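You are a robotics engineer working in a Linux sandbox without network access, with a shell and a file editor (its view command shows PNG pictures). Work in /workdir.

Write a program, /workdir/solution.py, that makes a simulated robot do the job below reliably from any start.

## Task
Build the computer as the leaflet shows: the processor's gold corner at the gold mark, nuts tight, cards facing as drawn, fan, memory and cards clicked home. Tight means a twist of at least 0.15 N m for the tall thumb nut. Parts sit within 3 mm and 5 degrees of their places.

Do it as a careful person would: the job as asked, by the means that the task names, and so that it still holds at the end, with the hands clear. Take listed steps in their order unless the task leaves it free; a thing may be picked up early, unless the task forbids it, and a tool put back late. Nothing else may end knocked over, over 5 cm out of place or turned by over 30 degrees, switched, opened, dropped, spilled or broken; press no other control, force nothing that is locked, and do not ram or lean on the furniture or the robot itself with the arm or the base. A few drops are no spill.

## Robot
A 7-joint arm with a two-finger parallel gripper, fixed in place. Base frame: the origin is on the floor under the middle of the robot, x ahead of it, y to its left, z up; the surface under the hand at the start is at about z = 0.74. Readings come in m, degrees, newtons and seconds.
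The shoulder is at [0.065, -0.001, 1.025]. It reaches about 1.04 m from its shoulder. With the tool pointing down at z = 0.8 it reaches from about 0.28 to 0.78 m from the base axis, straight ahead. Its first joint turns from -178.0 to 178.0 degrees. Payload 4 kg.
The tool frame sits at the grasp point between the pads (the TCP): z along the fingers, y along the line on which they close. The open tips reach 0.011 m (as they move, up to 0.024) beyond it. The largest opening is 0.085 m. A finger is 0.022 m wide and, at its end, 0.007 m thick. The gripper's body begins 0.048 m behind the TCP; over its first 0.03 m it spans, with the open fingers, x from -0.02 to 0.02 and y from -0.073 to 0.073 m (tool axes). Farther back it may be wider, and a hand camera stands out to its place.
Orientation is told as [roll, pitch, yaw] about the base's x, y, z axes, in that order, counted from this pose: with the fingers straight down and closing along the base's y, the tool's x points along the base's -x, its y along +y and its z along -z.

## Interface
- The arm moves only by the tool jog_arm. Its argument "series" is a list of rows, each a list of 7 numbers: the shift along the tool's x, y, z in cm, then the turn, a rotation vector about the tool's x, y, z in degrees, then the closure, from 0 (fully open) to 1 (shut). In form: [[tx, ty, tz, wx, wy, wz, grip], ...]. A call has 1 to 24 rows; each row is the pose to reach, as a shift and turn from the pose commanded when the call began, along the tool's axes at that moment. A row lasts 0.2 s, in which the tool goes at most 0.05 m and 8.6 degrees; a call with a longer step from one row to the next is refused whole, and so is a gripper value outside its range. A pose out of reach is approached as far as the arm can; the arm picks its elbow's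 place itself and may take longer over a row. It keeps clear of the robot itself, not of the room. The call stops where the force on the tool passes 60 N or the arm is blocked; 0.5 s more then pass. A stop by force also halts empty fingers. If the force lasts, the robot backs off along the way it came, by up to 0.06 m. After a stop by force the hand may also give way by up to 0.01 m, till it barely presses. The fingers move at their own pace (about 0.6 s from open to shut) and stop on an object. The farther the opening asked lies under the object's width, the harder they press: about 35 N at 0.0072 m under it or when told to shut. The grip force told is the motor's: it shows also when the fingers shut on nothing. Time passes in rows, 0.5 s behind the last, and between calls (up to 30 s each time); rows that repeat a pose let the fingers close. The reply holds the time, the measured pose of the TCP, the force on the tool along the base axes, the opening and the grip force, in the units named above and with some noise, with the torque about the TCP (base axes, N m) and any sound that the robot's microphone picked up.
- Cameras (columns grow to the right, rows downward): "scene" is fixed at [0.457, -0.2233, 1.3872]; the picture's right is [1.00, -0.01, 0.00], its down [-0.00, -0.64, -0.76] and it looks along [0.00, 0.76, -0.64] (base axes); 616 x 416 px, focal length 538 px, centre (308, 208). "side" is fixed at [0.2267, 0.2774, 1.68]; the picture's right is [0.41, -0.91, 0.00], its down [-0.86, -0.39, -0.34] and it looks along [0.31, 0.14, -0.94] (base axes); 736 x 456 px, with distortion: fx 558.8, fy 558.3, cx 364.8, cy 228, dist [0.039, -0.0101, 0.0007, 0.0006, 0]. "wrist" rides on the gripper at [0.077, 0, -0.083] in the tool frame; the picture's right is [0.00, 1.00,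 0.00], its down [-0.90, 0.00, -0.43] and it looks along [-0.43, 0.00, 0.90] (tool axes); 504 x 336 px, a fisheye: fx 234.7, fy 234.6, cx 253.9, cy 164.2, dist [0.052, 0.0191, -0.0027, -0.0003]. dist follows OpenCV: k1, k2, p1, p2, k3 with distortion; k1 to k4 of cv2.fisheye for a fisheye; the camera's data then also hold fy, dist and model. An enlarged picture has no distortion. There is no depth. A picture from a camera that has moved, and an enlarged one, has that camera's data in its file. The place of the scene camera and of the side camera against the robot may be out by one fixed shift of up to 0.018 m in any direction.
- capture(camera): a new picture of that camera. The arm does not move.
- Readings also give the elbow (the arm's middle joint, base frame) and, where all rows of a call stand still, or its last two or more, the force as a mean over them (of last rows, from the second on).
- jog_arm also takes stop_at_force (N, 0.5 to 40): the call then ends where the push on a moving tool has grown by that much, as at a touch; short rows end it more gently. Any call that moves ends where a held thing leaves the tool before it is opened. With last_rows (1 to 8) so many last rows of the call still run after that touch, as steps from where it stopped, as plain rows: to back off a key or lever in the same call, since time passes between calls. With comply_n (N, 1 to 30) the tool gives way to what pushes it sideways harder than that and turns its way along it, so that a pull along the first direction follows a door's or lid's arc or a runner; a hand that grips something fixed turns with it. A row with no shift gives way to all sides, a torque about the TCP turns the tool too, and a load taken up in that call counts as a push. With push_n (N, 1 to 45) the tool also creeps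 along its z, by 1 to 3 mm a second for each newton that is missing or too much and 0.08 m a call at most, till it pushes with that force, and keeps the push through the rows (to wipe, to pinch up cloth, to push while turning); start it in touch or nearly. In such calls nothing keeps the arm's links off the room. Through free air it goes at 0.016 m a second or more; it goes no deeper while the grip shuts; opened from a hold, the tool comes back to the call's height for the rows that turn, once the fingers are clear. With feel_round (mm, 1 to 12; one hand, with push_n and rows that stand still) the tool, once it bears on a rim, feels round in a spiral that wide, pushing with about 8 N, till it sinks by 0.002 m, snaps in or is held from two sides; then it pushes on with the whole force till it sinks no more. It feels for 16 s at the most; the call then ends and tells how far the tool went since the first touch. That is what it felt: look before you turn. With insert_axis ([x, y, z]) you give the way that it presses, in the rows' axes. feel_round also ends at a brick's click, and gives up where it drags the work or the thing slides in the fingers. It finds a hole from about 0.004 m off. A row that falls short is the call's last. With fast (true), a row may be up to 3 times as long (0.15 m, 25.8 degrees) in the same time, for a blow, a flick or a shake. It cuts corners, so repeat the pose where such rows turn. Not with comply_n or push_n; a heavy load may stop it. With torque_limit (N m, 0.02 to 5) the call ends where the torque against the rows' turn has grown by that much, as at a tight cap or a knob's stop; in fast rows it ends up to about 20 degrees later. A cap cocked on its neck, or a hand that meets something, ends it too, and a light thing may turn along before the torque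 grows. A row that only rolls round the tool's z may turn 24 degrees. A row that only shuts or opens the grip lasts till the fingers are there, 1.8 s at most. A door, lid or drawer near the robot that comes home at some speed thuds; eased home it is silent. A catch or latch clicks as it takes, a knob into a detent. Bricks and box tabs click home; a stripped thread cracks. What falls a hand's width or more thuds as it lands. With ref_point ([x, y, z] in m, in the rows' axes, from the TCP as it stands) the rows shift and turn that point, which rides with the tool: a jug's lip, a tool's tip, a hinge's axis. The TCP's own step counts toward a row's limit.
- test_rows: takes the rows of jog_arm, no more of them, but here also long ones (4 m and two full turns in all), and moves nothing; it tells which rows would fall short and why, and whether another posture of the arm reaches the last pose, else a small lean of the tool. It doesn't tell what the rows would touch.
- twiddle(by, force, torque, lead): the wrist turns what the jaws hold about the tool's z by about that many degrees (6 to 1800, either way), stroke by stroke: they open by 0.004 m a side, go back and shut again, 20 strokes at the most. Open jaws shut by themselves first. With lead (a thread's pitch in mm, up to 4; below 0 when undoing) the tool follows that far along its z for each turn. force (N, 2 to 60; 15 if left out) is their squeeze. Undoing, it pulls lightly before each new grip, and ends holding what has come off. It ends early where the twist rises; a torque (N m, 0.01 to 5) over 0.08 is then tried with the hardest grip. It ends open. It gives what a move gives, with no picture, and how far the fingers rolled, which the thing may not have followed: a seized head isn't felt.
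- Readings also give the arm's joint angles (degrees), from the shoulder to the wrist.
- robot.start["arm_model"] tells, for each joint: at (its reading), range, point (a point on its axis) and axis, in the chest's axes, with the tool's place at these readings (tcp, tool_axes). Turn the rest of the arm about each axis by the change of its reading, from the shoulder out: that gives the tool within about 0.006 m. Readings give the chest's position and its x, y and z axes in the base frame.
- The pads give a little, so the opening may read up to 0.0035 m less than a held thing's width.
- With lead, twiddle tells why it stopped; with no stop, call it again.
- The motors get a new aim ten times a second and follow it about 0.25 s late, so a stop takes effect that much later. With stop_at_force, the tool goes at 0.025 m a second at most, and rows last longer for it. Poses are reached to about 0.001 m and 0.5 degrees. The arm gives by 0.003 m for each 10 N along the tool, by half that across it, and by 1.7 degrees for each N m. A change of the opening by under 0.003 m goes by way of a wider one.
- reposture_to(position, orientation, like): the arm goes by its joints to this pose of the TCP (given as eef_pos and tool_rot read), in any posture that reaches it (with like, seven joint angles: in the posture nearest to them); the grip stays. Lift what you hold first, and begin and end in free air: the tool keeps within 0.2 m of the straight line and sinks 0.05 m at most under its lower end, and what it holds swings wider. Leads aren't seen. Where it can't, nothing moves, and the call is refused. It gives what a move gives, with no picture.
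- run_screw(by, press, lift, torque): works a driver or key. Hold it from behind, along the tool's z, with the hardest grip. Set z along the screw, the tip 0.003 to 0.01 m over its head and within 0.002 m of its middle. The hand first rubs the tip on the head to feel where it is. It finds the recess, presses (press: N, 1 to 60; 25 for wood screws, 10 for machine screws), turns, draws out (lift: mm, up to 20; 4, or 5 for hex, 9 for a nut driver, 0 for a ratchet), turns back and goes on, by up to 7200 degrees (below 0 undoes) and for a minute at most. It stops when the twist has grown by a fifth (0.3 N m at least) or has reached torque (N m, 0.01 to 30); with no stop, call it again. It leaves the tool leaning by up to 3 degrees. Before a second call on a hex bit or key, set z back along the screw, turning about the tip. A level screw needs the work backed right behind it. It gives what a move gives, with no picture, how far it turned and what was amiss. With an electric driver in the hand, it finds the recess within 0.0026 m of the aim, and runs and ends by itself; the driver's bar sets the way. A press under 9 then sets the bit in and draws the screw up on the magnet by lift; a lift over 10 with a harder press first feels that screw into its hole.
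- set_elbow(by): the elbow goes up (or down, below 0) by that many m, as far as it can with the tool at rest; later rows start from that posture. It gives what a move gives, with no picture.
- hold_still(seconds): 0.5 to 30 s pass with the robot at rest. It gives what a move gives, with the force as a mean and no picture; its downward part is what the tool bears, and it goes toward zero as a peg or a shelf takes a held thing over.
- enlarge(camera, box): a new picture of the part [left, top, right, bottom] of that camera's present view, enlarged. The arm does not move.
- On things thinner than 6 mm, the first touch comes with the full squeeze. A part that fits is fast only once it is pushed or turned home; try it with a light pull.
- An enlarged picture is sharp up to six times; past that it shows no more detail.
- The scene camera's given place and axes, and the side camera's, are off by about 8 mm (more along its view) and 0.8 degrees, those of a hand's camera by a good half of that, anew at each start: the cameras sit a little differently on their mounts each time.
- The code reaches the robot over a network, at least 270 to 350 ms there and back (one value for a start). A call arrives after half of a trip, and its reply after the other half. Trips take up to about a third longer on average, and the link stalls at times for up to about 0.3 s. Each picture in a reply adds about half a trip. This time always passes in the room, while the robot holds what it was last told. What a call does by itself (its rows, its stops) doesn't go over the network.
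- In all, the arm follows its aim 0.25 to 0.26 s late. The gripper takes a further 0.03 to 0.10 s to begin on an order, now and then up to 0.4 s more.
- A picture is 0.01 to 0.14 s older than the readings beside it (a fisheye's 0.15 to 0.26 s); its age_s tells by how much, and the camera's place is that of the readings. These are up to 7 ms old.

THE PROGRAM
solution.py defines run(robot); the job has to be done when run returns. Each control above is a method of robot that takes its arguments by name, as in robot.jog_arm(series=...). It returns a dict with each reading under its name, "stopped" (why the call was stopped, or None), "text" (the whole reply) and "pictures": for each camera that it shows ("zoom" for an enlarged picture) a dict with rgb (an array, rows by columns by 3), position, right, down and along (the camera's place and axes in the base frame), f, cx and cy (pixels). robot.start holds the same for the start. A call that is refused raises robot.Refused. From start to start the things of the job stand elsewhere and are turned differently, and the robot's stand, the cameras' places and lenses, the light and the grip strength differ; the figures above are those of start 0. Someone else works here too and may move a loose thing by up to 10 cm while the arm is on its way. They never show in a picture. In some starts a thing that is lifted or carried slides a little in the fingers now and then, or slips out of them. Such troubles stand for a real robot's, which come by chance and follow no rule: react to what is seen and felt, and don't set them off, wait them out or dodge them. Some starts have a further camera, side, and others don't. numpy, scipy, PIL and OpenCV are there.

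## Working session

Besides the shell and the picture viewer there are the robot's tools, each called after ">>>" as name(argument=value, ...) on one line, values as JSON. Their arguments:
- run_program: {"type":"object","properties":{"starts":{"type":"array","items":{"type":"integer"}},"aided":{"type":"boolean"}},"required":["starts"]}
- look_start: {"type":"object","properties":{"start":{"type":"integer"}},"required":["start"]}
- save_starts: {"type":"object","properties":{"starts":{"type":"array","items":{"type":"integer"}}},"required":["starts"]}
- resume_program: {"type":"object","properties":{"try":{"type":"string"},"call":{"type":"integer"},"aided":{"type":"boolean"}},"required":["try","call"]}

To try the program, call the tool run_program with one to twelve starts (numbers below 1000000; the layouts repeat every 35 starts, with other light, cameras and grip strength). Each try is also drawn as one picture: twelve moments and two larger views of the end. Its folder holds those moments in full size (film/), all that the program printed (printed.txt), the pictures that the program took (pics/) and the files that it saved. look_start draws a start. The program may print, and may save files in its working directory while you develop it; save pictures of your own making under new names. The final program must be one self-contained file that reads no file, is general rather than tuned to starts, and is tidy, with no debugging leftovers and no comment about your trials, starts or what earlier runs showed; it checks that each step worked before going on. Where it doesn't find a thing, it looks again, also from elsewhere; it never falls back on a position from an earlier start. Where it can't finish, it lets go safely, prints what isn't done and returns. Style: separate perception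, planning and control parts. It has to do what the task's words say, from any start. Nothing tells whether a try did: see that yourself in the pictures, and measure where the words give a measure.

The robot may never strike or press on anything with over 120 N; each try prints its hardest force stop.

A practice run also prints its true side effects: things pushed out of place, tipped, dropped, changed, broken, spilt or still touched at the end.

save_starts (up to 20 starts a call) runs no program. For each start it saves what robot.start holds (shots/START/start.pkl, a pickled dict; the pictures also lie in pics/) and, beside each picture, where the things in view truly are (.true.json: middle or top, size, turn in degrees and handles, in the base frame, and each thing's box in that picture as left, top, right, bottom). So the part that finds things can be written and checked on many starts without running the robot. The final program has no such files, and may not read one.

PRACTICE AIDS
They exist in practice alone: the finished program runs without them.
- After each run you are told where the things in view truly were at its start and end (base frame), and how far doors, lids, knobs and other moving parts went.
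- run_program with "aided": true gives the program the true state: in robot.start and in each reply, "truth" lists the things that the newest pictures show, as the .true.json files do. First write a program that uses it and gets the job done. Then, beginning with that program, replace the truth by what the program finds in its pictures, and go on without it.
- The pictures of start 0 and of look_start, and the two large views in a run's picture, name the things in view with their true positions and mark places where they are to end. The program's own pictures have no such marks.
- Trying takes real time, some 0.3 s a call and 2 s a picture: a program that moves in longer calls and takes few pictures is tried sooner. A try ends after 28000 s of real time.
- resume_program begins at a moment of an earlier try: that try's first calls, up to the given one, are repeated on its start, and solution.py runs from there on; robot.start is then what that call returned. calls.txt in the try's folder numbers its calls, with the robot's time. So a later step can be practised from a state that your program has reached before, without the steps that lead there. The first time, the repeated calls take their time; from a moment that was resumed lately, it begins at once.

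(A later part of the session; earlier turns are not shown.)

```bash
cd /workdir; cat src/d2_parts.py src/e_plan.py
```

```text
from d1_board import *
#>>

RANDOM = np.random.default_rng(0)
SIGHTS = unit(lattice((-1, -1, -1), (1, 1, 1), 1 / 3)[abs(lattice((-1, -1, -1), (1, 1, 1), 1 / 3)).max(1) > .9])
SAMPLES, BATCH = 96, 5000
EDGE_DOUBT, PAINT_DOUBT, PAINT_WORTH = .25, .4, .25
SURE, LIKELY, POSSIBLE = .45, .38, .28  # merits of a match
FACE_DOWN = np.r_[turn('x', (0, 180, 90, -90)), turn('y', (90, -90))]
FREE, UPRIGHT = np.ones(6), np.array([1., 1, 0, 0, 0, 1])


class Looks:
    """What a shape shows from each of the SIGHTS: samples of its edges, its paints and its surroundings."""

    def __init__(self, shape):
        self.shape = shape
        self.paints = list(dict.fromkeys(solid.paint for solid in shape.solids if solid.paint))
        self.points, self.ways, self.length = (np.array(c, 'f4') for c in zip(*map(self._edges, SIGHTS)))
        self.spots, self.paint, self.area, self.around = (np.array(c, 'f4') for c in zip(*map(self._faces, SIGHTS)))
        self.paint = self.paint.astype('i4')
        self.main_paint = np.array([np.bincount(paint).argmax() for paint in self.paint], 'i4')

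    @staticmethod
    def _picks(worth):
        shares = np.cumsum(worth)
        return np.searchsorted(shares, (np.arange(SAMPLES) + .5) / SAMPLES * shares[-1]), shares[-1] / SAMPLES

    def _edges(self, sight):
        points, ways, worth = self.shape.seen_from(self.shape.middle + 180 * sight)
        picks, each = self._picks(worth * self.shape.step)
        return points[picks].T, ways[picks].T, each

    def _faces(self, sight):
        shape, across = self.shape, np.linalg.svd(sight[None])[2][1:]
        eye = shape.middle + 180 * sight
        rays = lattice((-1, -1), (1, 1), 1 / 25) @ across * 1.05 * shape.radius - 180 * sight
        entries = np.array([solid.entry(eye, rays) for solid in shape.solids])
        first, reach = entries.argmin(0), entries.min(0)
        paint = np.array([self.paints.index(s.paint) if s.paint else 0 for s in shape.solids])[first]
        worth = np.array([s.paint.worth if s.paint else 0 for s in shape.solids])[first] * (reach < np.inf)
        picks, each = self._picks(worth * (1.05 * shape.radius / 25) ** 2)
        outwards = turn('z', np.arange(0, 360, 15))[:, 0, :2] @ across
        around = shape.corners[(shape.corners @ outwards.T).argmax(0)] + 10 * outwards
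        return (eye + rays * np.minimum(reach, 2)[:, None])[picks].T, paint[picks], each * PAINT_WORTH, around.T


looks_of = cache(Looks)


def evidence(views, shape, poses, grain, stride=1):
    """For each pose, how much in the views speaks for the shape being there, and how much could.

    Edges and paint count for it where they show and against it where they don't.
    What is hidden doesn't count, and neither does a paint that shows all round the shape too.
    """
    looks, (total, most) = looks_of(shape), np.zeros((2, len(poses)))
    for view in views:
        local = (inv(view.pose) @ poses).astype('f4')
        middles = local[:, :3, :3] @ shape.middle + local[:, :3, 3]
        near = np.flatnonzero((abs(view.pixels(middles) - view.size / 2) < .52 * view.size).all(1))
        if not len(near):
            continue
        axes, places = local[near, :3, :3], local[near, :3, 3:]
        sight = (-np.einsum('pi,pij->pj', middles[near], axes) @ SIGHTS.T).argmax(1)
        blur = max(1, round(.55 * grain * view.focal[0] / np.median(middles[near, 2])))

        def locate(samples):
            x, y, z = (axes @ samples[sight, :, ::stride] + places).swapaxes(0, 1)
            x, y = x / z, y / z
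            column, row = (np.clip(u * f + c + .5, 0, n - 1).astype('i4')
                           for u, f, c, n in zip((x, y), view.focal.tolist(), view.centre.tolist(), view.size.tolist()))
            index = row * view.size[0] + column
            depth = view.depth.take(index)
            return x, y, index, (z < depth, depth > 0)

        def count(found, seen, worth, doubt):
            shown, framed = seen
            total[near] += stride * worth * ((found - doubt) * shown).sum(1)
            most[near] += stride * worth * (1 - doubt) * np.maximum(shown.sum(1), .75 * framed.sum(1))

        x, y, index, seen = locate(looks.points)
        dx, dy, dz = (axes @ looks.ways[sight, :, ::stride]).swapaxes(0, 1)
        dx, dy, field = dx - x * dz, dy - y * dz, view.field(blur).reshape(-1, 2).take(index, 0)
        count(((dy * dy - dx * dx) * field[..., 0] - 2 * dx * dy * field[..., 1]) / (127 * (dx * dx + dy * dy) + 1e-9),
              seen, looks.length[sight], EDGE_DOUBT)
        if looks.paints:
            paints = np.stack([view.painted(paint, blur) for paint in looks.paints])
            common = paints.take(locate(looks.around)[2] + looks.main_paint[sight, None] * view.depth.size).mean(1) / 255
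            _, _, index, seen = locate(looks.spots)
            count(paints.take(index + looks.paint[sight, ::stride] * view.depth.size) / 255,
                  seen, looks.area[sight] * np.maximum(1 - 1.5 * common, 0), PAINT_DOUBT)
    return total, most


def distinct(kind, poses, scores, grain, count):
    """The best poses that differ from each other."""
    order = np.argsort(-scores)[:20 * count]
    cells = [apply(poses[order], [kind.shape.middle])[:, 0] / (2 * grain), 2 * poses[order, :3, 2]]
    cells += [2 * poses[order, :3, 0]] * bool(kind.symmetry)
    return poses[order[np.sort(np.unique(np.hstack(cells).round(), axis=0, return_index=True)[1])[:count]]]


def can_rest(shape, poses, relief):
    """In which poses the shape neither floats nor is sunk into the table."""
    poses = inv(relief.mat) @ poses
    low = (poses[:, 2, :3] @ shape.corners.T).min(1) + poses[:, 2, 3]
    return (low > TABLE_TOP - 4) & (low < relief.at(apply(poses, [shape.middle])[:, 0], int(shape.radius)) + 14)


def search(views, kind, relief, batches, freedom=FREE):
    """The part as the views show it, sought from these batches of poses by ever finer random steps."""
    shape, freedom = kind.shape, freedom * [1, 1, 1, 1, 1, kind.symmetry > 0]
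    levers = np.sqrt((shape.size ** 2).sum() - shape.size ** 2) / 3
    steps = freedom * np.r_[1, 1, 1, np.degrees(1 / levers)]
    turns = [turn(axis, angle) for axis, free in zip('xyz', freedom[3:]) if free
             for angle in ((90, 180, 270) if axis == 'z' and np.ptp(shape.size[:2]) < 1 else (180,))]
    poses, scores = np.zeros((0, 4, 4)), np.zeros(0)
    for batch in batches:
        scores = np.r_[scores, evidence(views, shape, np.array(batch), 3.5, 4)[0]]
        best = np.argsort(-scores)[:BATCH]
        poses, scores = np.r_[poses, batch][best], scores[best]
    for grain, count, stride, flipped in ((3.5, 300, 4, 8), (2.2, 90, 3, 4), (1.4, 24, 2, 2), (.8, 6, 1, 0)):
        poses = distinct(kind, poses, scores, grain, count)
        poses = np.concatenate([poses, *(poses[:flipped] @ about(shape.middle, flip) for flip in turns)])
        for _ in range(10):
            size = (len(poses), 12, 6)
            moves = steps * RANDOM.normal(size=size) * (RANDOM.random(size) < .45)
            moves *= np.exp(RANDOM.uniform(np.log(.2 * grain), np.log(3 + grain), (*size[:2], 1)))
            moves[:, 0] = 0
            tried = poses.repeat(12, 0) @ about(shape.middle, nudge(moves.reshape(-1, 6)))
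            scores = (evidence(views, shape, tried, grain, stride)[0] - 1e4 * ~can_rest(shape, tried, relief)).reshape(-1, 12)
            poses, scores = tried[12 * np.arange(len(poses)) + scores.argmax(1)], scores.max(1)
    return polish(views, kind, poses[scores.argmax()], freedom)


def polish(views, kind, pose, freedom):
    """The part with its edges laid exactly on those in the views."""
    pose = adjust(views, kind.shape, pose, 2 * freedom * [1, 1, 1, 1, 1, kind.symmetry > 0], (4, 3, 2))[0]
    total, most = evidence(views, kind.shape, pose[None], 1.5)
    return Part(kind, pose, float(total[0] / max(most[0], 40)))


def scatter(kind, relief, area, count, upright=False):
    """Batches of poses in which the part may rest within the area, which is given by two corners on the mat."""
    for _ in range(-int(-count // BATCH)):
        places, poses = RANDOM.uniform(*area, (BATCH, 2)), turn('z', RANDOM.uniform(0, 360, BATCH))
        floors = relief.at(places + RANDOM.normal(size=(BATCH, 2)) * (0 if upright else kind.shape.radius / 3))
        floors = floors + kind.perch * (RANDOM.random(BATCH) < .5) * (floors == 0)
        if not upright:
            shares = (.26, .06, .29, .29, .05, .05) if kind.height > 20 else (.84, .08, .02, .02, .02, .02)
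            leans = RANDOM.normal(size=(BATCH, 6)) * [0, 0, 0, 16, 6, 0] * (RANDOM.random((BATCH, 1)) < .7)
            poses = poses @ nudge(leans) @ RANDOM.choice(FACE_DOWN, BATCH, p=shares)
        poses = poses @ shift(*-kind.shape.middle)
        low = (poses[:, 2, :3] @ kind.shape.corners.T).min(1) + poses[:, 2, 3]
        yield relief.mat @ frame(np.c_[places, floors - low]) @ poses


def jitter(part, size):
    """A batch of poses up to about this far from the part's."""
    steps = RANDOM.normal(size=(2000, 6)) * [1, 1, 1, 2, 2, 2] * RANDOM.random((2000, 1)) * size
    return part.pose @ about(part.shape.middle, nudge(steps))


def sight(views, kind, relief, area):
    """The best match for a part of this kind within the area, as it was delivered or else any way up."""
    count = np.prod(area[1] - area[0]) / 2
    standing = search(views, kind.as_delivered, relief, scatter(kind.as_delivered, relief, area, count, True), UPRIGHT)
    standing.kind = kind
    if standing.merit > SURE and kind is not SINK:
        return standing
    fallen = search(views, kind, relief, chain(scatter(kind, relief, area, 2 * count), [[standing.pose]]))
    return fallen if fallen.merit > standing.merit + .05 else standing


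def settle(views, part, level):
    """The part exactly upright and on the mat, the table or its stand, if that is about how it shows."""
    kind, foot = part.kind, part.middle[2] - part.shape.size[2] / 2 - level
    floor = min((TABLE_TOP, 0, kind.perch), key=lambda floor: abs(foot - floor))
    if tilt_of(part.pose) > 5 or abs(foot - floor) > 1.8:
        return part
    pose = shift(*part.middle - [0, 0, foot - floor]) @ turn('z', yaw_of(part.pose)) @ shift(*-part.shape.middle)
    return polish(views, kind, pose, UPRIGHT)


def along_fins(views, pose):
    """The heat sink's pose, with y along its fins."""
    top = apply(pose, lattice((-15, -15, 24), (15, 15, 24), 1 / 3)).reshape(91, 91, 3)
    stripes = sum(np.array([abs(np.diff(view.sample(view.project(top)), axis=axis)).mean() for axis in (0, 1)])
                  for view in views)
    return pose @ turn('z', 90 * (stripes[0] > stripes[1]))


def gold_mark(views, socket):
    """The socket's pose, turned by quarter turns so that the gold mark lies off its corner at -x, -y."""
    patch, poses = lattice((-31, -31, 0), (-25, -25, 0), 1), socket @ turn('z', (0, 90, 180, 270))
    gold = [np.mean([view.sample(view.project(points)[None], view.painted(MARK)) for view in views]) / 255
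            for points in apply(poses, patch)]
    if max(gold) < .15 or max(gold) < 2 * sorted(gold)[-2]:
        raise Setback('no gold mark shows')
    return poses[np.argmax(gold)]


def looks_empty(views, place, radius):
    """Whether some view shows nothing but plain mat around the place."""
    points = lattice(place - [radius, radius, 0], place + [radius, radius, 0], 2)
    return any(view.sample(view.project(points)[None], norm(view.field(2) / 127, axis=-1)).mean() < .03
               for view in views if view.shows(points).all())
from b_kit import *
#>>

# ---------------------------------------------------------------- planning

def tool_pose(place, yaw, lean=(0., 0.)):
    """The tool pointing down, turned by yaw, then leaned by a level rotation vector."""
    return shift(*place) @ nudge([0, 0, 0, *lean, 0]) @ turn('z', yaw) @ FLIP


def yaw_and_lean(tool):
    back = -tool[:3, 2]
    lean = unit(np.cross(UP, back))[:2] * np.degrees(np.arccos(np.clip(back[2], -1, 1)))
    return yaw_of(nudge([0, 0, 0, *-lean, 0]) @ tool @ FLIP), lean


class Reach:
    """What the arm can reach with its elbow up, from the robot's own account of its joints."""

    def __init__(self, start):
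        model = start['arm_model']
        joints = 1000 * (np.array(model['point']) + start['chest position'])
        self.shoulder = np.r_[joints[0, :2], joints[1, 2]]
        self.upper, self.fore = norm(joints[3] - joints[1]), norm(joints[5] - joints[3])
        self.span = self.upper + self.fore - 14
        self.hand = norm(1000 * (np.array(model['tcp']) - model['point'][5]))

    def wrist(self, tool):
        return apply(tool, [0, 0, -self.hand]) - self.shoulder

    def azimuth(self, tool):
        return float(np.degrees(np.arctan2(*self.wrist(tool)[1::-1])))

    def roll(self, tool):
        """About what the last joint reads at this pose."""
        return float(wrap(180 - self.azimuth(tool) + yaw_and_lean(tool)[0]))

    def allows(self, tool):
        wrist = self.wrist(tool)
        span, out = norm(wrist), norm(wrist[:2])
        if not (290 < span < self.span and out > 200 and abs(self.roll(tool)) < 150):
            return False
        pitch = np.arctan2(wrist[2], out) - np.arccos((span ** 2 + self.fore ** 2 - self.upper ** 2)
                                                      / (2 * span * self.fore))
        forearm = np.r_[wrist[:2] / out * np.cos(pitch), np.sin(pitch)]
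        return bool(forearm @ tool[:3, 2] > np.cos(np.radians(108)))

    def outward(self, place):
        return np.r_[unit(place[:2] - self.shoulder[:2]), 0]

    def leaned(self, tool, pivot=None):
        """The pose, leaned about the pivot as little as brings the wrist within reach."""
        pivot = tool[:3, 3] if pivot is None else pivot
        axis = np.cross(self.outward(pivot), UP)
        for angle in range(50):
            pose = about(pivot, nudge([0, 0, 0, *(angle * axis)])) @ tool
            if norm(self.wrist(pose)) < self.span - 2:
                break
        return pose

    def drawn_in(self, tool):
        """The pose, shifted towards the robot as little as brings the wrist within reach."""
        while norm(self.wrist(tool)) > self.span - 4 and norm(self.wrist(tool)[:2]) > 200:
            tool = shift(*(-2 * self.outward(tool[:3, 3]))) @ tool
        return tool

    def facing(self, place, roll, lean=(0., 0.)):
        """The tool at this place, turned so that the last joint reads about roll."""
        return tool_pose(place, roll - 180 + self.azimuth(tool_pose(place, 0, lean)), lean)

    def tidy(self, tool):
        """A pose at the same place that is well within the last joint's range."""
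        return self.facing(tool[:3, 3], np.clip(self.roll(tool), -130, 130), yaw_and_lean(tool)[1])

    def line(self, start, goal, roll, step):
        """Poses from start to goal that turn the way the last joint allows, and its reading at the goal."""
        (yaw, lean), (goal_yaw, goal_lean) = yaw_and_lean(start), yaw_and_lean(goal)
        swing = wrap(self.azimuth(goal) - self.azimuth(start))
        spin = wrap(goal_yaw - yaw)
        spin += 360 * round((self.roll(goal) - (roll + spin - swing)) / 360)
        way = goal[:3, 3] - start[:3, 3]
        count = int(max(norm(way) / step, np.hypot(spin, 1.3 * norm(goal_lean - lean)) / 7.5)) + 1
        return [tool_pose(start[:3, 3] + share * way, yaw + share * spin, lean + share * (goal_lean - lean))
                for share in np.arange(1, count + 1) / count], roll + spin - swing


def lowest(tool, opening):
    """The height of the hand's lowest point."""
    return apply(tool, hand_shape(round(opening)).corners)[:, 2].min()


def viewpoint(reach, mount, target, distance, roll, clear_of, slant=0., aside=0.):
    """A pose from which the camera sees the target past the open fingers, with the hand above clear_of."""
    sight = apply(frame(axes=mount[:3, :3]), [0, -np.sin(np.radians(12)), np.cos(np.radians(12))])
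    while True:
        tool = reach.facing(target, roll) @ turn('y', slant) @ shift(*-(mount[:3, 3] + distance * sight + [0, aside, 0]))
        tool = reach.leaned(tool, target)
        if lowest(tool, WIDEST) >= clear_of:
            return tool
        distance += 10
```

```bash
cd /workdir; cat src/e2_grips.py src/f_arm.py
```

```text
from e_plan import *
from d2_parts import RANDOM
#>>

@dataclass(eq=False)
class Pinch:
    """Two opposite faces by which the fingers can take a part."""
    origin: np.ndarray  # the point between the pads, in the part's frame; y is the closing line
    width: float
    face: np.ndarray  # points of the faces, in that frame
    bite: float  # how far the tips go beyond the point
    spare: float  # how much wider the fingers come
    firm: bool  # whether the part can be fitted like this

    @property
    def opening(self):
        return min(self.width + self.spare, WIDEST)

    def stance(self, lean, side):
        """The tool's pose in the part's frame."""
        return (self.origin @ turn('y', lean) @ turn('z', side) @ FLIP
                @ shift(z=self.bite - tip_depth(self.width)))

    def grasp(self, stances):
        """The area of a face that the pad covers in each stance."""
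        face = apply(np.linalg.inv(stances) @ self.origin, self.face)
        return ((abs(face[..., 0]) < 9.3) & (abs(tip_depth(self.width) - 19 - face[..., 2]) < 17.3)).sum(-1) * .5


def pinches(point, width, across, along, bite, spare, turns=(0,), firm=True, tipped=0):
    face = lattice((across[0], 0, along[0]), (across[1], 0, along[1]), .5 ** .5)
    return [Pinch(shift(*point) @ turn('z', angle) @ turn('x', tipped), width, face, bite, spare, firm)
            for angle in turns]


def by_the_ends(kind, thickness):
    length, half = kind.shape.size[0], (kind.height - 5) / 2
    return pinches((0, 0, -half), length, (-thickness / 2, thickness / 2), (-half, half), 9, 9, (90,), False)


def by_top_and_contacts(kind):
    half = np.ptp(kind.contacts.corners[:, 0]) / 2
    return pinches(kind.foot + [0, 0, kind.height / 2], kind.height, (-half, half), (-.8, .8), 9, 10, firm=False, tipped=90)


PINCHES = {
    PROCESSOR: pinches((0, 0, -2.5), 37.5, (-18, 18), (-3.6, 2.5), 2, 14, (0, 90)),
    SINK: pinches((0, 0, 15), 54.9, (-12, 12), (-15, 9), 10, 17, (0, 90)),
    NUT: (pinches((0, 0, -5.9), 22.2, (-3, 3), (-5.9, 5.9), 7, 13, range(0, 180, 30))
          + pinches((0, 0, -35), 12.2, (-2, 2), (-7, 7), 5, 7, (0, 90), False)),
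    FAN: pinches((0, 0, -5.5), 50.1, (-22, 22), (-8, 4), 5.5, 13, (0, 90)),
    MEMORY: pinches((0, 0, -10), 6, (-33, 33), (-15, 9), 10, 7) + by_the_ends(MEMORY, 5),
    BLUE: pinches((0, 0, -13), 8.1, (-13, 13), (-24, 12), 13, 8) + by_the_ends(BLUE, 7),
    RED: pinches((-6, -5.35, -15), 12.5, (-38, 54), (-35, 11), 15, 8) + by_top_and_contacts(RED),
    PURPLE: (pinches((0, -2, -12), 5.7, (-8, 8), (-20, 9), 12, 7) + by_the_ends(PURPLE, 1.6)
             + pinches((0, -2.8, -24.7), 26, (-2, 2), (-7, 7), 6, 9, (90,), False)),
    YELLOW: (pinches((-12, -2, -12), 5.7, (-13, 45), (-9.7, 9.6), 11, 7) + by_the_ends(YELLOW, 1.6)
             + by_top_and_contacts(YELLOW) + pinches((0, -3.8, -33), 69, (-3, 3), (-6, 6), 6, 9, (90,), False))}
YIELDS = lattice((-30, 0, -14), (30, 0, 0), 1)  # ways to take less of the part, in the tool's frame
YIELDS = YIELDS[np.isin(abs(YIELDS[:, 0]), (0, 2, 4, 6, 9, 12, 17, 23, 30))]


@dataclass(frozen=True)
class Fit:
    """How a part goes into a place. Heights count from where it ends."""
    hover: float  # it is eased in from here
    caught: float = -np.inf  # it is in if it comes to rest below this
    rim: float = np.inf  # or this much lower than nearby
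    funnel: float = -np.inf  # below this, a light push may guide it in
    push: float = 0.  # or if this force clicks it home
    stiff: bool = False  # that may take more than the grip passes on, and the part bears a push on its top


IN_THE_OPEN, IN_HOLDER = Fit(10, np.inf), Fit(9, 1.6, 3, 4.5)
SEATINGS = {PROCESSOR: Fit(8, 1.5, 1.6), SINK: Fit(15, 3, 6), NUT: Fit(13, 6.2, 1.6), FAN: Fit(10, push=25),
            MEMORY: Fit(11, push=33, stiff=True), **dict.fromkeys((BLUE, RED, PURPLE, YELLOW), Fit(11, push=28))}


@dataclass(eq=False)
class Place:
    """Where a part may be put."""
    pose: np.ndarray
    fit: Fit
    cost: float = 0.
    is_seat: bool = False


@dataclass(eq=False)
class Transfer:
    """How a part is taken, and where it goes."""
    part: Part
    pinch: Pinch
    held: np.ndarray  # the part's pose in the tool's frame
    goal: Place

    @property
    def release(self):
        return self.pinch.opening if self.goal.fit is IN_THE_OPEN else min(self.pinch.width + 6, WIDEST)


class Bench:
    """Where the mat, the board, the parts and their stands are."""

    def __init__(self, board):
        self.mat, self.board, self.parts, self.stands = board, board, [], []

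    @property
    def level(self):
        return self.mat[2, 3]

    @property
    def ceiling(self):
        """A height that is over everything."""
        return max([self.level + 90] + [apply(part.pose, part.shape.corners)[:, 2].max() + 12 for part in self.parts])

    def on_mat(self, point):
        return apply(inv(self.mat), point)[:2]

    def floors(self):
        return [Thing(MAT, self.mat), Thing(BOARD, self.board)]

    def fixtures(self):
        return [Thing(SOCKETS, self.board), Thing(FITTINGS, self.board),
                *(Thing(stand.kind.stand, stand.pose) for stand in self.stands)]

    def ground(self):
        """All that a part may lie on."""
        return Relief(self.mat, self.floors() + self.fixtures() + self.parts)

    def relief(self, but=None):
        """All that the hand has to keep clear of."""
        return Relief(self.mat, [*self.floors(), *self.fixtures(), Thing(LEAFLET, self.mat @ BEHIND_MAT),
                                 *(part for part in self.parts if part is not but)])

    def on_stand(self, part):
        foot = apply(part.pose, part.kind.foot)[2] - self.level
        return part.kind.stand is not None and tilt_of(part.pose) < 1 and abs(foot - part.kind.perch) < .5

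    def add(self, part):
        """Notes where the part is, and with it its stand."""
        self.parts.append(part)
        if self.on_stand(part):
            self.stands = [stand for stand in self.stands if stand.kind is not part.kind
                           or norm(stand.middle - part.middle) > 12] + [replace(part)]

    def occupant(self, kind, seat):
        """The part of this kind that was put into this seat of the board, if there is one."""
        return next((part for part in self.parts if part.seated and part.kind is kind
                     and norm((part.pose - self.board @ seat)[:3, 3]) < 5), None)

    def shift_board(self, board):
        for part in self.parts:
            if part.seated:
                part.pose = board @ inv(self.board) @ part.pose
        self.board = board


class Planner:
    """Finds how the hand can bring a part into its seat, if need be by way of other places."""

    def __init__(self, reach, bench, part, variety=0.):
        self.reach, self.bench, self.part, self.variety = reach, bench, part, variety
        self.relief = bench.relief(but=part)

    def seats(self, seat):
        kind = self.part.kind
        places = [Place(seat @ turn('z', angle), SEATINGS[kind], is_seat=True)
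                  for angle in range(0, 360, int(kind.symmetry or 30))]
        for place in places:
            off = gap(place.pose, self.part.pose)
            place.cost = norm(off[3:]) / (1 if norm(off[:2]) < 5 else 20)
        return places

    def in_holders(self, end, turned, length):
        """Places where the card, turned like this, stands with an end of this length in a free holder."""
        places = [Place(stand.pose @ shift(*stand.kind.foot) @ turn('z', yaw) @ turned @ shift(*-np.array(end)),
                        IN_HOLDER, 15 * (np.ptp(stand.kind.contacts.corners[:, 0]) < length + 3))
                  for stand in self.bench.stands for yaw in (0, 180)
                  if stand.kind.contacts and np.ptp(stand.kind.contacts.corners[:, 0]) >= length]
        skin = self.part.shape.skin
        over = skin[apply(turned, skin - end)[:, 2] > 6]
        return [place for place in places if self.relief.room(place.pose[None], over, 2)[0] > 0]

    def on_spots(self, spots, tipped, step):
        """Places where the part, tipped like this, rests on the mat, a step of yaw apart."""
        shape = self.part.shape
        poses = turn('z', np.arange(0, 360, step)) @ tipped @ shift(*-shape.middle)
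        poses = [shift(*spot) @ raised(pose, -apply(pose, shape.corners)[:, 2].min()) for spot in spots for pose in poses]
        return [Place(pose, IN_THE_OPEN) for pose in poses if self.relief.room(pose[None], shape.skin, 3)[0] > -3]

    def stages(self, seat, spots):
        """The places for the part in groups, each group a move farther from the seat."""
        kind = self.part.kind
        as_it_lies = self.on_spots(spots, frame(axes=self.part.pose[:3, :3]), 30)
        if not kind.contacts:
            on_side = turn('y', 80 if kind is NUT else 90)
            return [self.seats(seat), self.on_spots(spots, np.eye(4), 30), self.on_spots(spots, on_side, 45), as_it_lies]
        half, height = kind.shape.size[0] / 2, kind.height - 5
        on_end = [place for side in (-1, 1) if kind in (RED, YELLOW)
                  for place in self.in_holders((side * half, 0, -height / 2), turn('y', 90 * side), height)]
        flat = [place for tilt in (90, -90) for place in self.on_spots(spots, turn('x', tilt), 45)]
        return [self.seats(seat), self.in_holders(kind.foot, np.eye(4), np.ptp(kind.contacts.corners[:, 0])),
                on_end, flat, as_it_lies]

    def first_move(self, stages, part=None):
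        """The transfer to the earliest stage that can be reached and from where the way leads on, or None."""
        part = part or self.part
        for k, places in enumerate(stages):
            for transfer in islice(self.transfers(part, places), 16):
                if k == 0 or self.first_move(stages[:k], replace(part, pose=transfer.goal.pose)):
                    return transfer
        return None

    def can_work_at(self, tool, slack=0.):
        """Whether the arm gets to the pose and can rise from it; slack is a lean that would do no harm."""
        return all(self.reach.allows(shift(*(-5.4 * slack * self.reach.outward(tool[:3, 3]))) @ raised(tool, height))
                   for height in (0, 35))

    @staticmethod
    def strain(tools):
        """How awkward each pose of the tool is; infinite if it leans too far or the fingers close uphill."""
        lean, uphill = np.degrees(np.arccos(np.clip(-tools[..., 2, 2], -1, 1))), abs(tools[..., 2, 1])
        return np.where((lean > 76) | (uphill > .5), np.inf, lean / 2 + lean ** 2 / 70 + 60 * uphill)

    @staticmethod
    def room(relief, tool, opening, margin):
        """The room under the hand for each of the YIELDS."""
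        cloud = hand_shape(round(opening)).skin
        points = apply(inv(relief.mat) @ tool, cloud)
        return relief.room(tool @ frame(YIELDS), cloud[points[:, 2] - relief.at(points, 36) < 13], margin)

    def crowding(self, tool, opening):
        """For each of the YIELDS, what it costs that the hand comes near other things; infinite if it meets them."""
        near = [self.room(self.relief, tool, opening, margin) < .3 for margin in (1, 3, 5)]
        return np.where(near[0], np.inf, 9. * near[1] + 5. * near[2])

    def transfers(self, part, places):
        """The easiest way to each of the places that the part can be brought to, the easiest first."""
        if not places:
            return
        seating = places[0].is_seat
        leans = range(-180, 180, 5) if not seating else (0,) if part.kind is NUT else range(-35, 36, 5)
        grips = [(pinch, pinch.stance(lean, side)) for pinch in PINCHES[part.kind] if pinch.firm or not seating
                 for lean in leans for side in (0, 180)]
        stances = np.array([stance for _, stance in grips])
        costs = (self.strain(part.pose @ stances) + self.variety * RANDOM.random(len(grips))
                 + np.array([self.strain(place.pose @ stances) + place.cost for place in places]))
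        with_part = Relief(self.bench.mat, [part], self.relief.heights)

        @cache
        def taking(i):
            pinch, stance = grips[i]
            tool = part.pose @ stance
            if not self.can_work_at(tool, slack=2 * (part is self.part)):
                return np.inf
            area, whole = pinch.grasp(stance @ frame(YIELDS)), pinch.grasp(pinch.stance(0, 0)[None])[0]
            cost = np.where(area < 4, np.inf, 100 * (1 - np.sqrt(np.minimum(area / whole, 1))))
            cost += 1.5 * abs(YIELDS[:, 0]) - .5 * YIELDS[:, 2] + .03 * abs(self.reach.roll(tool))
            cost += 0 if self.can_work_at(tool) else 40
            cost[self.room(with_part, tool, pinch.opening, 1) < .3] = np.inf
            return cost + np.maximum(self.crowding(tool, pinch.opening), self.crowding(tool, pinch.width))

        def settled(bound):
            """The ways found so far that no grip costing at least the bound could better."""
            return [best.pop(k)[1] for k in sorted(best, key=lambda k: best[k][0]) if best[k][0] <= bound]

        best, least = {}, np.full(len(places), np.inf)
        for k, i in zip(*np.unravel_index(np.argsort(costs, axis=None)[:np.isfinite(costs).sum()], costs.shape)):
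            yield from settled(costs[k, i])
            (pinch, stance), tool = grips[i], places[k].pose @ grips[i][1]
            if costs[k, i] + np.min(taking(i)) >= least[k] or not self.can_work_at(tool, slack=2):
                continue
            transfer = Transfer(part, pinch, None, places[k])
            cost = costs[k, i] + taking(i) + .03 * abs(self.reach.roll(tool))
            cost += self.crowding(raised(tool, 2.5 if seating else -1.5), transfer.release)
            if cost.min() < least[k]:
                least[k] = cost.min()
                best[k] = least[k], replace(transfer, held=inv(stance @ shift(*YIELDS[cost.argmin()])))
        yield from settled(np.inf)

    def shove(self):
        """Where the shut fingers begin and end a push that brings the part more into the open, or None."""
        part, relief, hand = self.part, self.relief, hand_shape(0).skin
        alone, steps, options = Relief(self.bench.mat, [part]), np.arange(0, 41, 4), []
        for heading in yaw_of(self.bench.board) + np.arange(0, 360, 15):
            way = turn('z', heading)[:3, 0]
            slides = frame(steps[:, None] * way)
            room = relief.room(slides @ part.pose, part.shape.skin, 0)
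            slides = slides[np.logical_and.accumulate(room > min(room[0], 0) - 2.5)]
            there = apply(inv(relief.mat) @ slides[-1] @ part.pose, part.shape.skin)
            if len(slides) < 4 or relief.at(there.mean(0)) < min(0, relief.at(self.bench.on_mat(part.middle))):
                continue
            behind = part.middle + (((apply(part.pose, part.shape.skin) - part.middle) @ way).min() - 14) * way
            for yaw in heading + np.arange(0, 360, 90):
                stroke = np.r_[slides, slides[-1:] @ shift(*4 * way)] @ tool_pose(behind, yaw)
                stroke = raised(stroke, 1.5 - relief.room(stroke, hand, 2).min())
                bite = -alone.room(stroke[:4], hand, 0).min()
                if bite > 2 and all(map(self.can_work_at, stroke[[0, -1]])):
                    cost = relief.at(there, 15).mean() - len(slides) / 2 - min(bite, 6) + self.variety * RANDOM.random() / 3
                    options.append((cost, stroke[0], stroke[-1]))
        return min(options, key=lambda option: option[0])[1:] if options else None
from e_plan import *
#>>

# ----------------------------------------------------------------- control

class Arm:
    """Moves the tool along poses given in the base frame."""

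    def __init__(self, robot):
        self.robot, self.reach, self.sounds = robot, Reach(robot.start), ''
        self._read(robot.start)
        self.aim, self.doubt = self.pose, 1.
        self.closure = float(np.clip(1 - self.opening / WIDEST, 0, 1))

    def _read(self, reply):
        self.reply, self.joints = reply, np.array(reply['joint angles'])
        axes = Rotation.from_euler('xyz', reply['tool_rot'], degrees=True).as_matrix()
        self.pose = frame(1000 * np.array(reply['eef_pos']), axes) @ FLIP
        self.opening = 1000 * reply['opening']
        self.force = np.array(reply.get('mean force', reply['force']))
        self.sounds += str(reply.get('heard') or '')

    def _call(self, name, **arguments):
        try:
            self._read(getattr(self.robot, name)(**arguments))
        except self.robot.Refused as refusal:
            raise Setback(f'the robot refused a move ({refusal})') from refusal
        return self.reply['stopped']

    def command(self, name, **arguments):
        """Runs one of the robot's own routines; returns why it stopped, if it did."""
        stopped = self._call(name, **arguments)
        self.aim, self.doubt = self.pose, 1.
        return stopped

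    def jog(self, poses, opening=None, at_rest=True, **options):
        """One call with a row for each pose; returns why it stopped, if it did.

        Rows count from the commanded pose, which the robot doesn't tell. The aim is an
        estimate of it, drawn towards the measured pose whenever the arm rests freely.
        """
        if opening is not None:
            self.closure = float(np.clip(1 - opening / WIDEST, 0, 1))
        steps = [gap(self.aim, pose) for pose in poses]
        stopped = self._call('jog_arm', series=[[*(step[:3] / 10).tolist(), *step[3:].tolist(), self.closure]
                                                for step in steps], **options)
        off = gap(poses[-1], self.pose)
        self.doubt += .02 + ((norm(steps[-1][:3]) + 3 * norm(steps[-1][3:])) / 100) ** 2
        free = at_rest and norm(self.force) < 4
        if stopped or 'push_n' in options or free and abs(off).max() > 3:
            self.aim, self.doubt = self.pose, 1.
        elif free:
            self.doubt /= self.doubt + 1
            self.aim = poses[-1] @ nudge(self.doubt * off)
        else:
            self.aim = poses[-1]
        if stopped and 'left the tool' in stopped:
            raise Setback('the part slipped out of the fingers')
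        return stopped

    def follow(self, goals, opening=None, step=40., **options):
        """Goes through the goals on straight lines; returns why it stopped, if it did."""
        poses, at, roll = [], self.aim, self.joints[6]
        for goal in goals:
            line, roll = self.reach.line(at, goal, roll, step)
            poses, at = poses + line, goal
        poses += [at] * (2 if step > 10 else 1 if step > 2 else 0)
        while poses:
            count = min(24, len(poses))
            while norm(gap(self.aim, poses[count - 1])[3:]) > 165:
                count -= 1
            stopped = self.jog(poses[:count], opening, count == len(poses), **options)
            if stopped:
                return stopped
            poses = poses[count:]
        return None

    def move(self, *goals, opening=None, step=40., **options):
        """Like follow, where the way should be free."""
        stopped = self.follow(goals, opening, step, **options)
        if stopped:
            raise Setback(f'the arm stopped on its way ({stopped.split(";")[0]})')

    def grip(self, opening):
        self.jog([self.aim], opening)

    def press(self, force):
        """Presses straight down, giving way sideways, and then takes the pressure off again."""
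        self.jog([self.aim] * 18, push_n=force, comply_n=2, insert_axis=(-self.aim[2, :3]).tolist())
        note('pressed', self.force)  #dev
        self.ease()

    def ease(self):
        """Gives way till the tool bears next to nothing."""
        for _ in range(10):
            if norm(self.force) < 2.5:
                break
            self.jog([shift(*(.4 * self.force)) @ self.aim] * 3, at_rest=False)
            note('  ease', self.force)  #dev
        self.aim, self.doubt = self.pose, 1.

    def straighten(self):
        """Brings the elbow up over the line from the shoulder to the hand."""
        if self.joints[1] < 0 or abs(self.joints[2]) > 40:
            goal = self.reach.tidy(self.pose)
            self.command('reposture_to', position=(goal[:3, 3] / 1000).tolist(),
                         orientation=Rotation.from_matrix((goal @ FLIP)[:3, :3]).as_euler('xyz', degrees=True).tolist(),
                         like=[self.reach.azimuth(goal), 25., 0., 80., 0., 75., self.reach.roll(goal)])
```

```bash
cd /workdir; sed -n 1,270p src/g_job.py
```

```text
from d2_parts import *
from e2_grips import *
from f_arm import *
#>>

class Scout:
    """Takes the hand's camera round the bench and keeps the bench up to date."""
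    TILES = ((200, 45), (190, -115), (-20, -130), (-240, -105), (-240, 50))
    FAR_TILES = ((-390, 70), (-390, -110), (-100, 110), (0, 10), (110, 130), (330, 50), (330, -110))

    def __init__(self, robot, arm):
        self.robot, self.arm, self.eye, self.bench = robot, arm, Eye(robot, arm), None

    def view(self, target, radius, distance, roll, slant=0., aside=0.):
        tool = viewpoint(self.arm.reach, self.eye.mount, target, distance, roll, self.bench.ceiling, slant, aside)
        self.arm.move(tool, opening=WIDEST)
        return self.eye.look(target, radius)

    def views(self, target, radius, distance):
        """Slanted views from three sides."""
        rolls = (-100, 0, 100) if self.arm.joints[6] < 0 else (100, 0, -100)
        return [self.view(target, radius, distance, roll, -15) for roll in rolls]

    def tile_views(self, tiles):
        return [view for x, y in tiles for view in self.views(apply(self.bench.mat, [x, y, 15]), 135, 270)]

    def screened(self, views):
        """The views with everything in them that the bench knows of."""
        bench = self.bench
        return [view.screened(bench.floors(), -.5).screened(bench.fixtures(), 1).screened(bench.parts, 2.5)
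                for view in views]

    def find_board(self, spin):
        """Spots the board from afar, then measures it and the camera's mounting from close by.

        Returns the processor's place on the board, as the gold mark shows it.
        """
        scene = View(self.robot.capture(camera='scene')['pictures']['scene'])
        self.bench = Bench(spot_board(scene, (0, 0, 750), 750, range(-180, 180, 4), 4)[1])
        self.arm.straighten()
        views = [self.view(apply(self.bench.board, [0, 0, SLOT_TOP]), 170, 300, 130 - spin)]
        board = spot_board(views[0], self.bench.board[:3, 3], 70, yaw_of(self.bench.board) + np.arange(-8, 9, 2), 3)[1]
        views += [self.view(apply(board, [0, 0, SLOT_TOP]), 125, distance, roll + spin * np.sign(-roll), *stand)
                  for distance, roll, *stand in ((230, 100, 10, 100), (190, 60, -25, 0), (230, 1, 10, -100),
                                                 (150, -40, 0, 0), (230, -85, -20, 100), (190, -125, 15, -60))]
        board, self.eye.correction = calibrate(views, board)
        self.bench, self.eye.gains = Bench(board), white_balance(views, board)
        note('gains', self.eye.gains * 100)  #dev
        for view in views:
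            view.balance(self.eye.gains)
        return inv(board) @ gold_mark(views, board @ raised(SOCKET, BOARD_TOP))

    def track_board(self, views, others=(), starts=()):
        """Follows the shifts that pushing gives the board. Returns the share of its edges that show where they should."""
        bench = self.bench
        views = [view.screened([*bench.parts, *others], 1) for view in views]
        board, _, support = max((adjust(views, BOARD, start, (1, 1, 0, 0, 0, .2), (8, 5, 3, 2))
                                 for start in (bench.board, *starts)), key=lambda fit: fit[2])
        note('board', gap(bench.board, board)[[0, 1, 5]], support)  #dev
        if support > .55:
            bench.shift_board(board)
        return support

    def find_board_again(self):
        board = self.bench.board
        views = self.views(apply(board, [0, 0, SLOT_TOP]), 170, 300)
        if self.track_board(views) < .85:
            spotted = [spot_board(view, board[:3, 3], 120, yaw_of(board) + np.arange(-30, 31), 2)[1] for view in views]
            self.track_board(views, starts=spotted)
            self.track_board(views)

    def survey(self, wanted):
        """Looks over the mat and around it for the parts."""
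        bench = self.bench
        views, doubtful = self.screened(self.tile_views(self.TILES)), []
        for kind in sorted(wanted, key=lambda kind: kind is NUT):
            part = sight(views, kind, bench.ground(), BENCH_AREA)
            note('survey', kind.name, bench.on_mat(part.middle), part.merit, tilt_of(part.pose))  #dev
            if part.merit > POSSIBLE / 2:
                (bench.add if part.merit > LIKELY else doubtful.append)(part)
                views = [view.screened([part], 3) for view in views]
        for guess in doubtful:
            if part := self.measure(guess):
                bench.add(part)

    def measure(self, guess, again=True):
        """The part that shows from close by about where the guess is, or None."""
        bench, kind = self.bench, guess.kind
        views = self.screened(self.views(guess.middle, kind.shape.radius + 18, 190))
        area, ground = bench.on_mat(guess.middle) + [[-20], [20]], bench.ground()
        part = search(views, kind, ground, [*scatter(kind, ground, area, 10000), jitter(guess, 6), [guess.pose]])
        note('measure', kind.name, part.merit, part.middle - guess.middle, tilt_of(part.pose), part.middle[2] - kind.shape.size[2] / 2 - bench.level)  #dev
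        if part.merit < POSSIBLE:
            return None
        if again and norm(part.middle - guess.middle) > 14:
            return self.measure(part, False)
        part = settle(views, part, bench.level)
        if kind is SINK:
            part.pose = along_fins(views, part.pose)
        elif kind is NUT:
            way = np.cross(UP, part.pose[:3, 2]) if tilt_of(part.pose) > 5 else bench.board[:3, 1]
            part.pose = part.pose @ turn('z', np.degrees(np.arctan2(*(way @ part.pose[:3, 1::-1]))) - 90)
        check(part)  #dev
        return part

    def seek(self, kind, tiles):
        """A part of this kind that the bench doesn't know of, around these places on the mat, or None."""
        views = self.screened(self.tile_views(tiles))
        area = np.clip([np.min(tiles, 0) - 130, np.max(tiles, 0) + 130], *BENCH_AREA)
        for _ in range(3):
            guess = sight(views, kind, self.bench.ground(), area)
            note('seek', kind.name, self.bench.on_mat(guess.middle), guess.merit, tilt_of(guess.pose))  #dev
            if guess.merit < POSSIBLE / 2:
                return None
            if part := self.measure(guess):
                return part
            views = [view.screened([guess], 3) for view in views]
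        return None

    def find(self, kind):
        """A loose part of this kind, freshly measured: the one last in hand, or the nearest to the board."""
        bench, part = self.bench, None
        loose = [part for part in bench.parts if part.kind is kind and not part.seated]
        if loose:
            guess = min(loose, key=lambda part: (not part.handled, norm(bench.on_mat(part.middle))))
            bench.parts.remove(guess)
            part = guess.merit and self.measure(guess) or self.seek(kind, [bench.on_mat(guess.middle)])
        part = part or self.seek(kind, (*self.TILES, (0, 10))) or self.seek(kind, self.FAR_TILES)
        if not part:
            raise Setback(f'the {kind.name} is nowhere to be seen')
        part.handled = True
        bench.add(part)
        return part

    def confirm(self, part):
        """Checks by sight that the part is in its seat; if it isn't, it counts as loose again."""
        bench, kind = self.bench, part.kind
        views = self.views(part.middle, kind.shape.radius + 30, 190)
        if self.track_board(views) < .75:
            self.find_board_again()
        bench.parts.remove(part)
        views = self.screened(views)
        seen = search(views, kind, bench.ground(), [jitter(part, 3)])
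        seen = max(seen, polish(views, kind, part.pose, FREE / 4), key=lambda match: match.merit)
        if kind is SINK:
            seen.pose = along_fins(views, seen.pose)
        off, angle = kind.misfit(part.pose, seen.pose)
        note('confirm', kind.name, off, angle, seen.merit)  #dev
        fastened = kind is NUT or SEATINGS[kind].push
        shows, placed = seen.merit > POSSIBLE, norm(off) < (3 if fastened else 1.6) and angle < (6 if fastened else 3)
        if shows and placed or part.fast and seen.merit < SURE:
            if kind is SINK:
                part.pose = shift(*(seen.pose - part.pose)[:2, 3]) @ part.pose
            bench.parts.append(part)
            return
        bench.parts.append(replace(seen if shows else part, seated=False, fast=False, handled=True))
        raise Setback(f'the {kind.name} does not show in its place')


class Hand:
    """Takes, carries and fits parts."""
    TAPS = [(0, 0), *((r * np.cos(a), r * np.sin(a)) for r, count in ((1.4, 6), (2.7, 11))
                      for a in np.arange(count) * 4 * np.pi / count * (1 if count % 2 else .5))]
    PUSHES = [(0, 0), (2.5, 0), (-2.5, 0), (0, 2), (0, -2), (5, 0), (-5, 0)]
    HOME_PUSH, PITCH = 42, .8
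    TWISTS = [(.25, 2.5), (.25, 0), (.25, -1), (.21, -1), (.19, -1), (.18, -1)]  # N m, and the next grip's height

    def __init__(self, arm, scout):
        self.arm, self.scout, self.bench = arm, scout, scout.bench
        self.load = None  # the transfer under way
        self.width = self.squeeze = 0.  # the opening and the force with which its part is held

    @property
    def carried(self):
        return self.arm.pose @ self.load.held

    def lift(self, height):
        """Rises straight up to this height of the tool, gently at first."""
        arm = self.arm
        rise = height - arm.aim[2, 3]
        if rise > 1:
            arm.move(raised(arm.aim, min(20, rise)), step=4, stop_at_force=12)
        if rise > 21:
            arm.move(arm.reach.drawn_in(raised(arm.aim, height - arm.aim[2, 3])), step=20)

    def clear_height(self, tool):
        """The height at which the empty hand, turned like this, is over everything."""
        return tool[2, 3] + self.bench.ceiling - lowest(tool, self.arm.opening)

    def rise(self):
        self.lift(self.clear_height(self.arm.aim))

    def carrying_height(self, tool):
        """The height at which hand and load pass over everything on the way to the pose."""
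        arm, load, relief = self.arm, self.load, self.bench.relief()
        way = np.array([arm.aim, *arm.reach.line(arm.aim, tool, arm.joints[6], 10)[0]])
        cloud = np.r_[hand_shape(round(arm.opening)).skin, apply(load.held, load.part.shape.skin)]
        room = np.minimum(relief.room(way, cloud, 12) - 15, apply(way, cloud)[..., 2].min(1) - self.bench.level - 50)
        return (way[:, 2, 3] - room).max()

    def travel(self, tool, opening=None):
        """Comes down to the pose from above. A load is carried low."""
        arm = self.arm
        height = self.carrying_height(tool) if self.load else max(map(self.clear_height, (arm.aim, tool)))
        self.lift(height if self.load else self.clear_height(arm.aim))
        arm.move(arm.reach.drawn_in(raised(tool, max(0., height - tool[2, 3]))), opening=opening, step=25 if self.load else 40)
        return arm.follow([arm.reach.leaned(tool)], step=5, stop_at_force=6)

    def take(self, transfer):
        arm, part, pinch = self.arm, transfer.part, transfer.pinch
        tool = part.pose @ inv(transfer.held)
        way_up = unit(UP - tool[2, 1] * tool[:3, 1])
        top = apply(part.pose, part.shape.corners)[:, 2].max()
        if self.travel(shift(*(way_up * (top + 10 - lowest(tool, pinch.width)))) @ tool, pinch.opening):
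            raise Setback(f'the hand met something over the {part.kind.name}')
        view = self.scout.eye.look(part.middle, part.shape.radius + 12)
        view = view.screened([*self.bench.fixtures(), *(other for other in self.bench.parts if other is not part)], 1)
        seen, _, support = adjust([view], part.shape, part.pose, 1.5 * abs(1 - abs(part.pose[2, [0, 1, 2, 0, 1, 2]])) * [1, 1, 1, 0, 0, 0])
        note('hover', gap(part.pose, seen)[:3], support, polish([view], part.kind, part.pose, np.zeros(6)).merit)  #dev
        in_sight = len(view.edges(part.shape, part.pose, 15)[0]) > 30
        if in_sight and (support < .35 or norm(gap(part.pose, seen)[:3]) > 2.5):
            raise Setback(f'the {part.kind.name} has moved')
        arm.follow([arm.reach.leaned(tool)], step=2, stop_at_force=5)
        off = gap(tool, arm.pose)
        if abs(off[:3]).max() > 2.5:
            raise Setback(f'the fingers met something beside the {part.kind.name}')
        arm.grip(0)
        note('grip', off, gap(tool, arm.pose), arm.opening, arm.reply['gripper_force'], arm.force)  #dev
        if abs(arm.opening - pinch.width) > 3:
            arm.grip(pinch.opening)
            raise Setback(f'the fingers did not close on the {part.kind.name}')
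        transfer.held = inv(nudge(gap(tool, arm.pose) * [1, 0, 1, 0, 1, 0])) @ transfer.held
        self.load, self.width, self.squeeze = transfer, arm.opening, arm.reply['gripper_force']
        self.bench.parts.remove(part)

    def holds(self):
        return self.load is not None and self.arm.opening > self.width - max(2.5, self.width / 3)

    def tool_at(self, height, aside=(0, 0)):
        """The tool's pose that has the load this high over its goal, and this far aside."""
        load = self.load
        pose = raised(load.goal.pose @ shift(*np.r_[aside, 0] @ (turn('z', -yaw_of(load.goal.pose)) @ load.goal.pose)[:3, :3]), height)
        return self.arm.reach.leaned(pose @ inv(load.held), apply(pose, load.part.kind.foot))

    def height(self):
        """How far over its goal the load is, if it hasn't slid in the fingers."""
        middle = self.load.part.shape.middle
        return (apply(self.carried, middle) - apply(self.load.goal.pose, middle))[2]

    def bring(self):
        """Carries the load over its goal, and checks there where the board is."""
        arm, load, bench = self.arm, self.load, self.bench
        if self.travel(self.tool_at(load.goal.fit.hover + 4)):
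            arm.move(raised(arm.aim, 6), step=2)
        if not self.holds():
            raise Setback(f'the {load.part.kind.name} is no longer in the fingers')
        if load.goal.is_seat:
            seat = inv(bench.board) @ load.goal.pose
            view = self.scout.eye.look(apply(load.goal.pose, load.part.kind.foot), 90)
            if self.scout.track_board([view], [Thing(load.part.shape, self.carried)]) < .55:
                raise Setback('the board does not show where it was')
            load.goal.pose = bench.board @ seat

    def tap(self, aside, start):
        """Lowers the load from the start's height till it rests on something; returns how high that is."""
        arm = self.arm
        if start is not None:
            arm.follow([self.tool_at(start, aside)], step=1, stop_at_force=6)
        arm.follow([self.tool_at(-5, aside)], step=.5, stop_at_force=3.5)
        note('tap', np.array(aside), gap(self.load.goal.pose, self.carried), arm.force)  #dev
```

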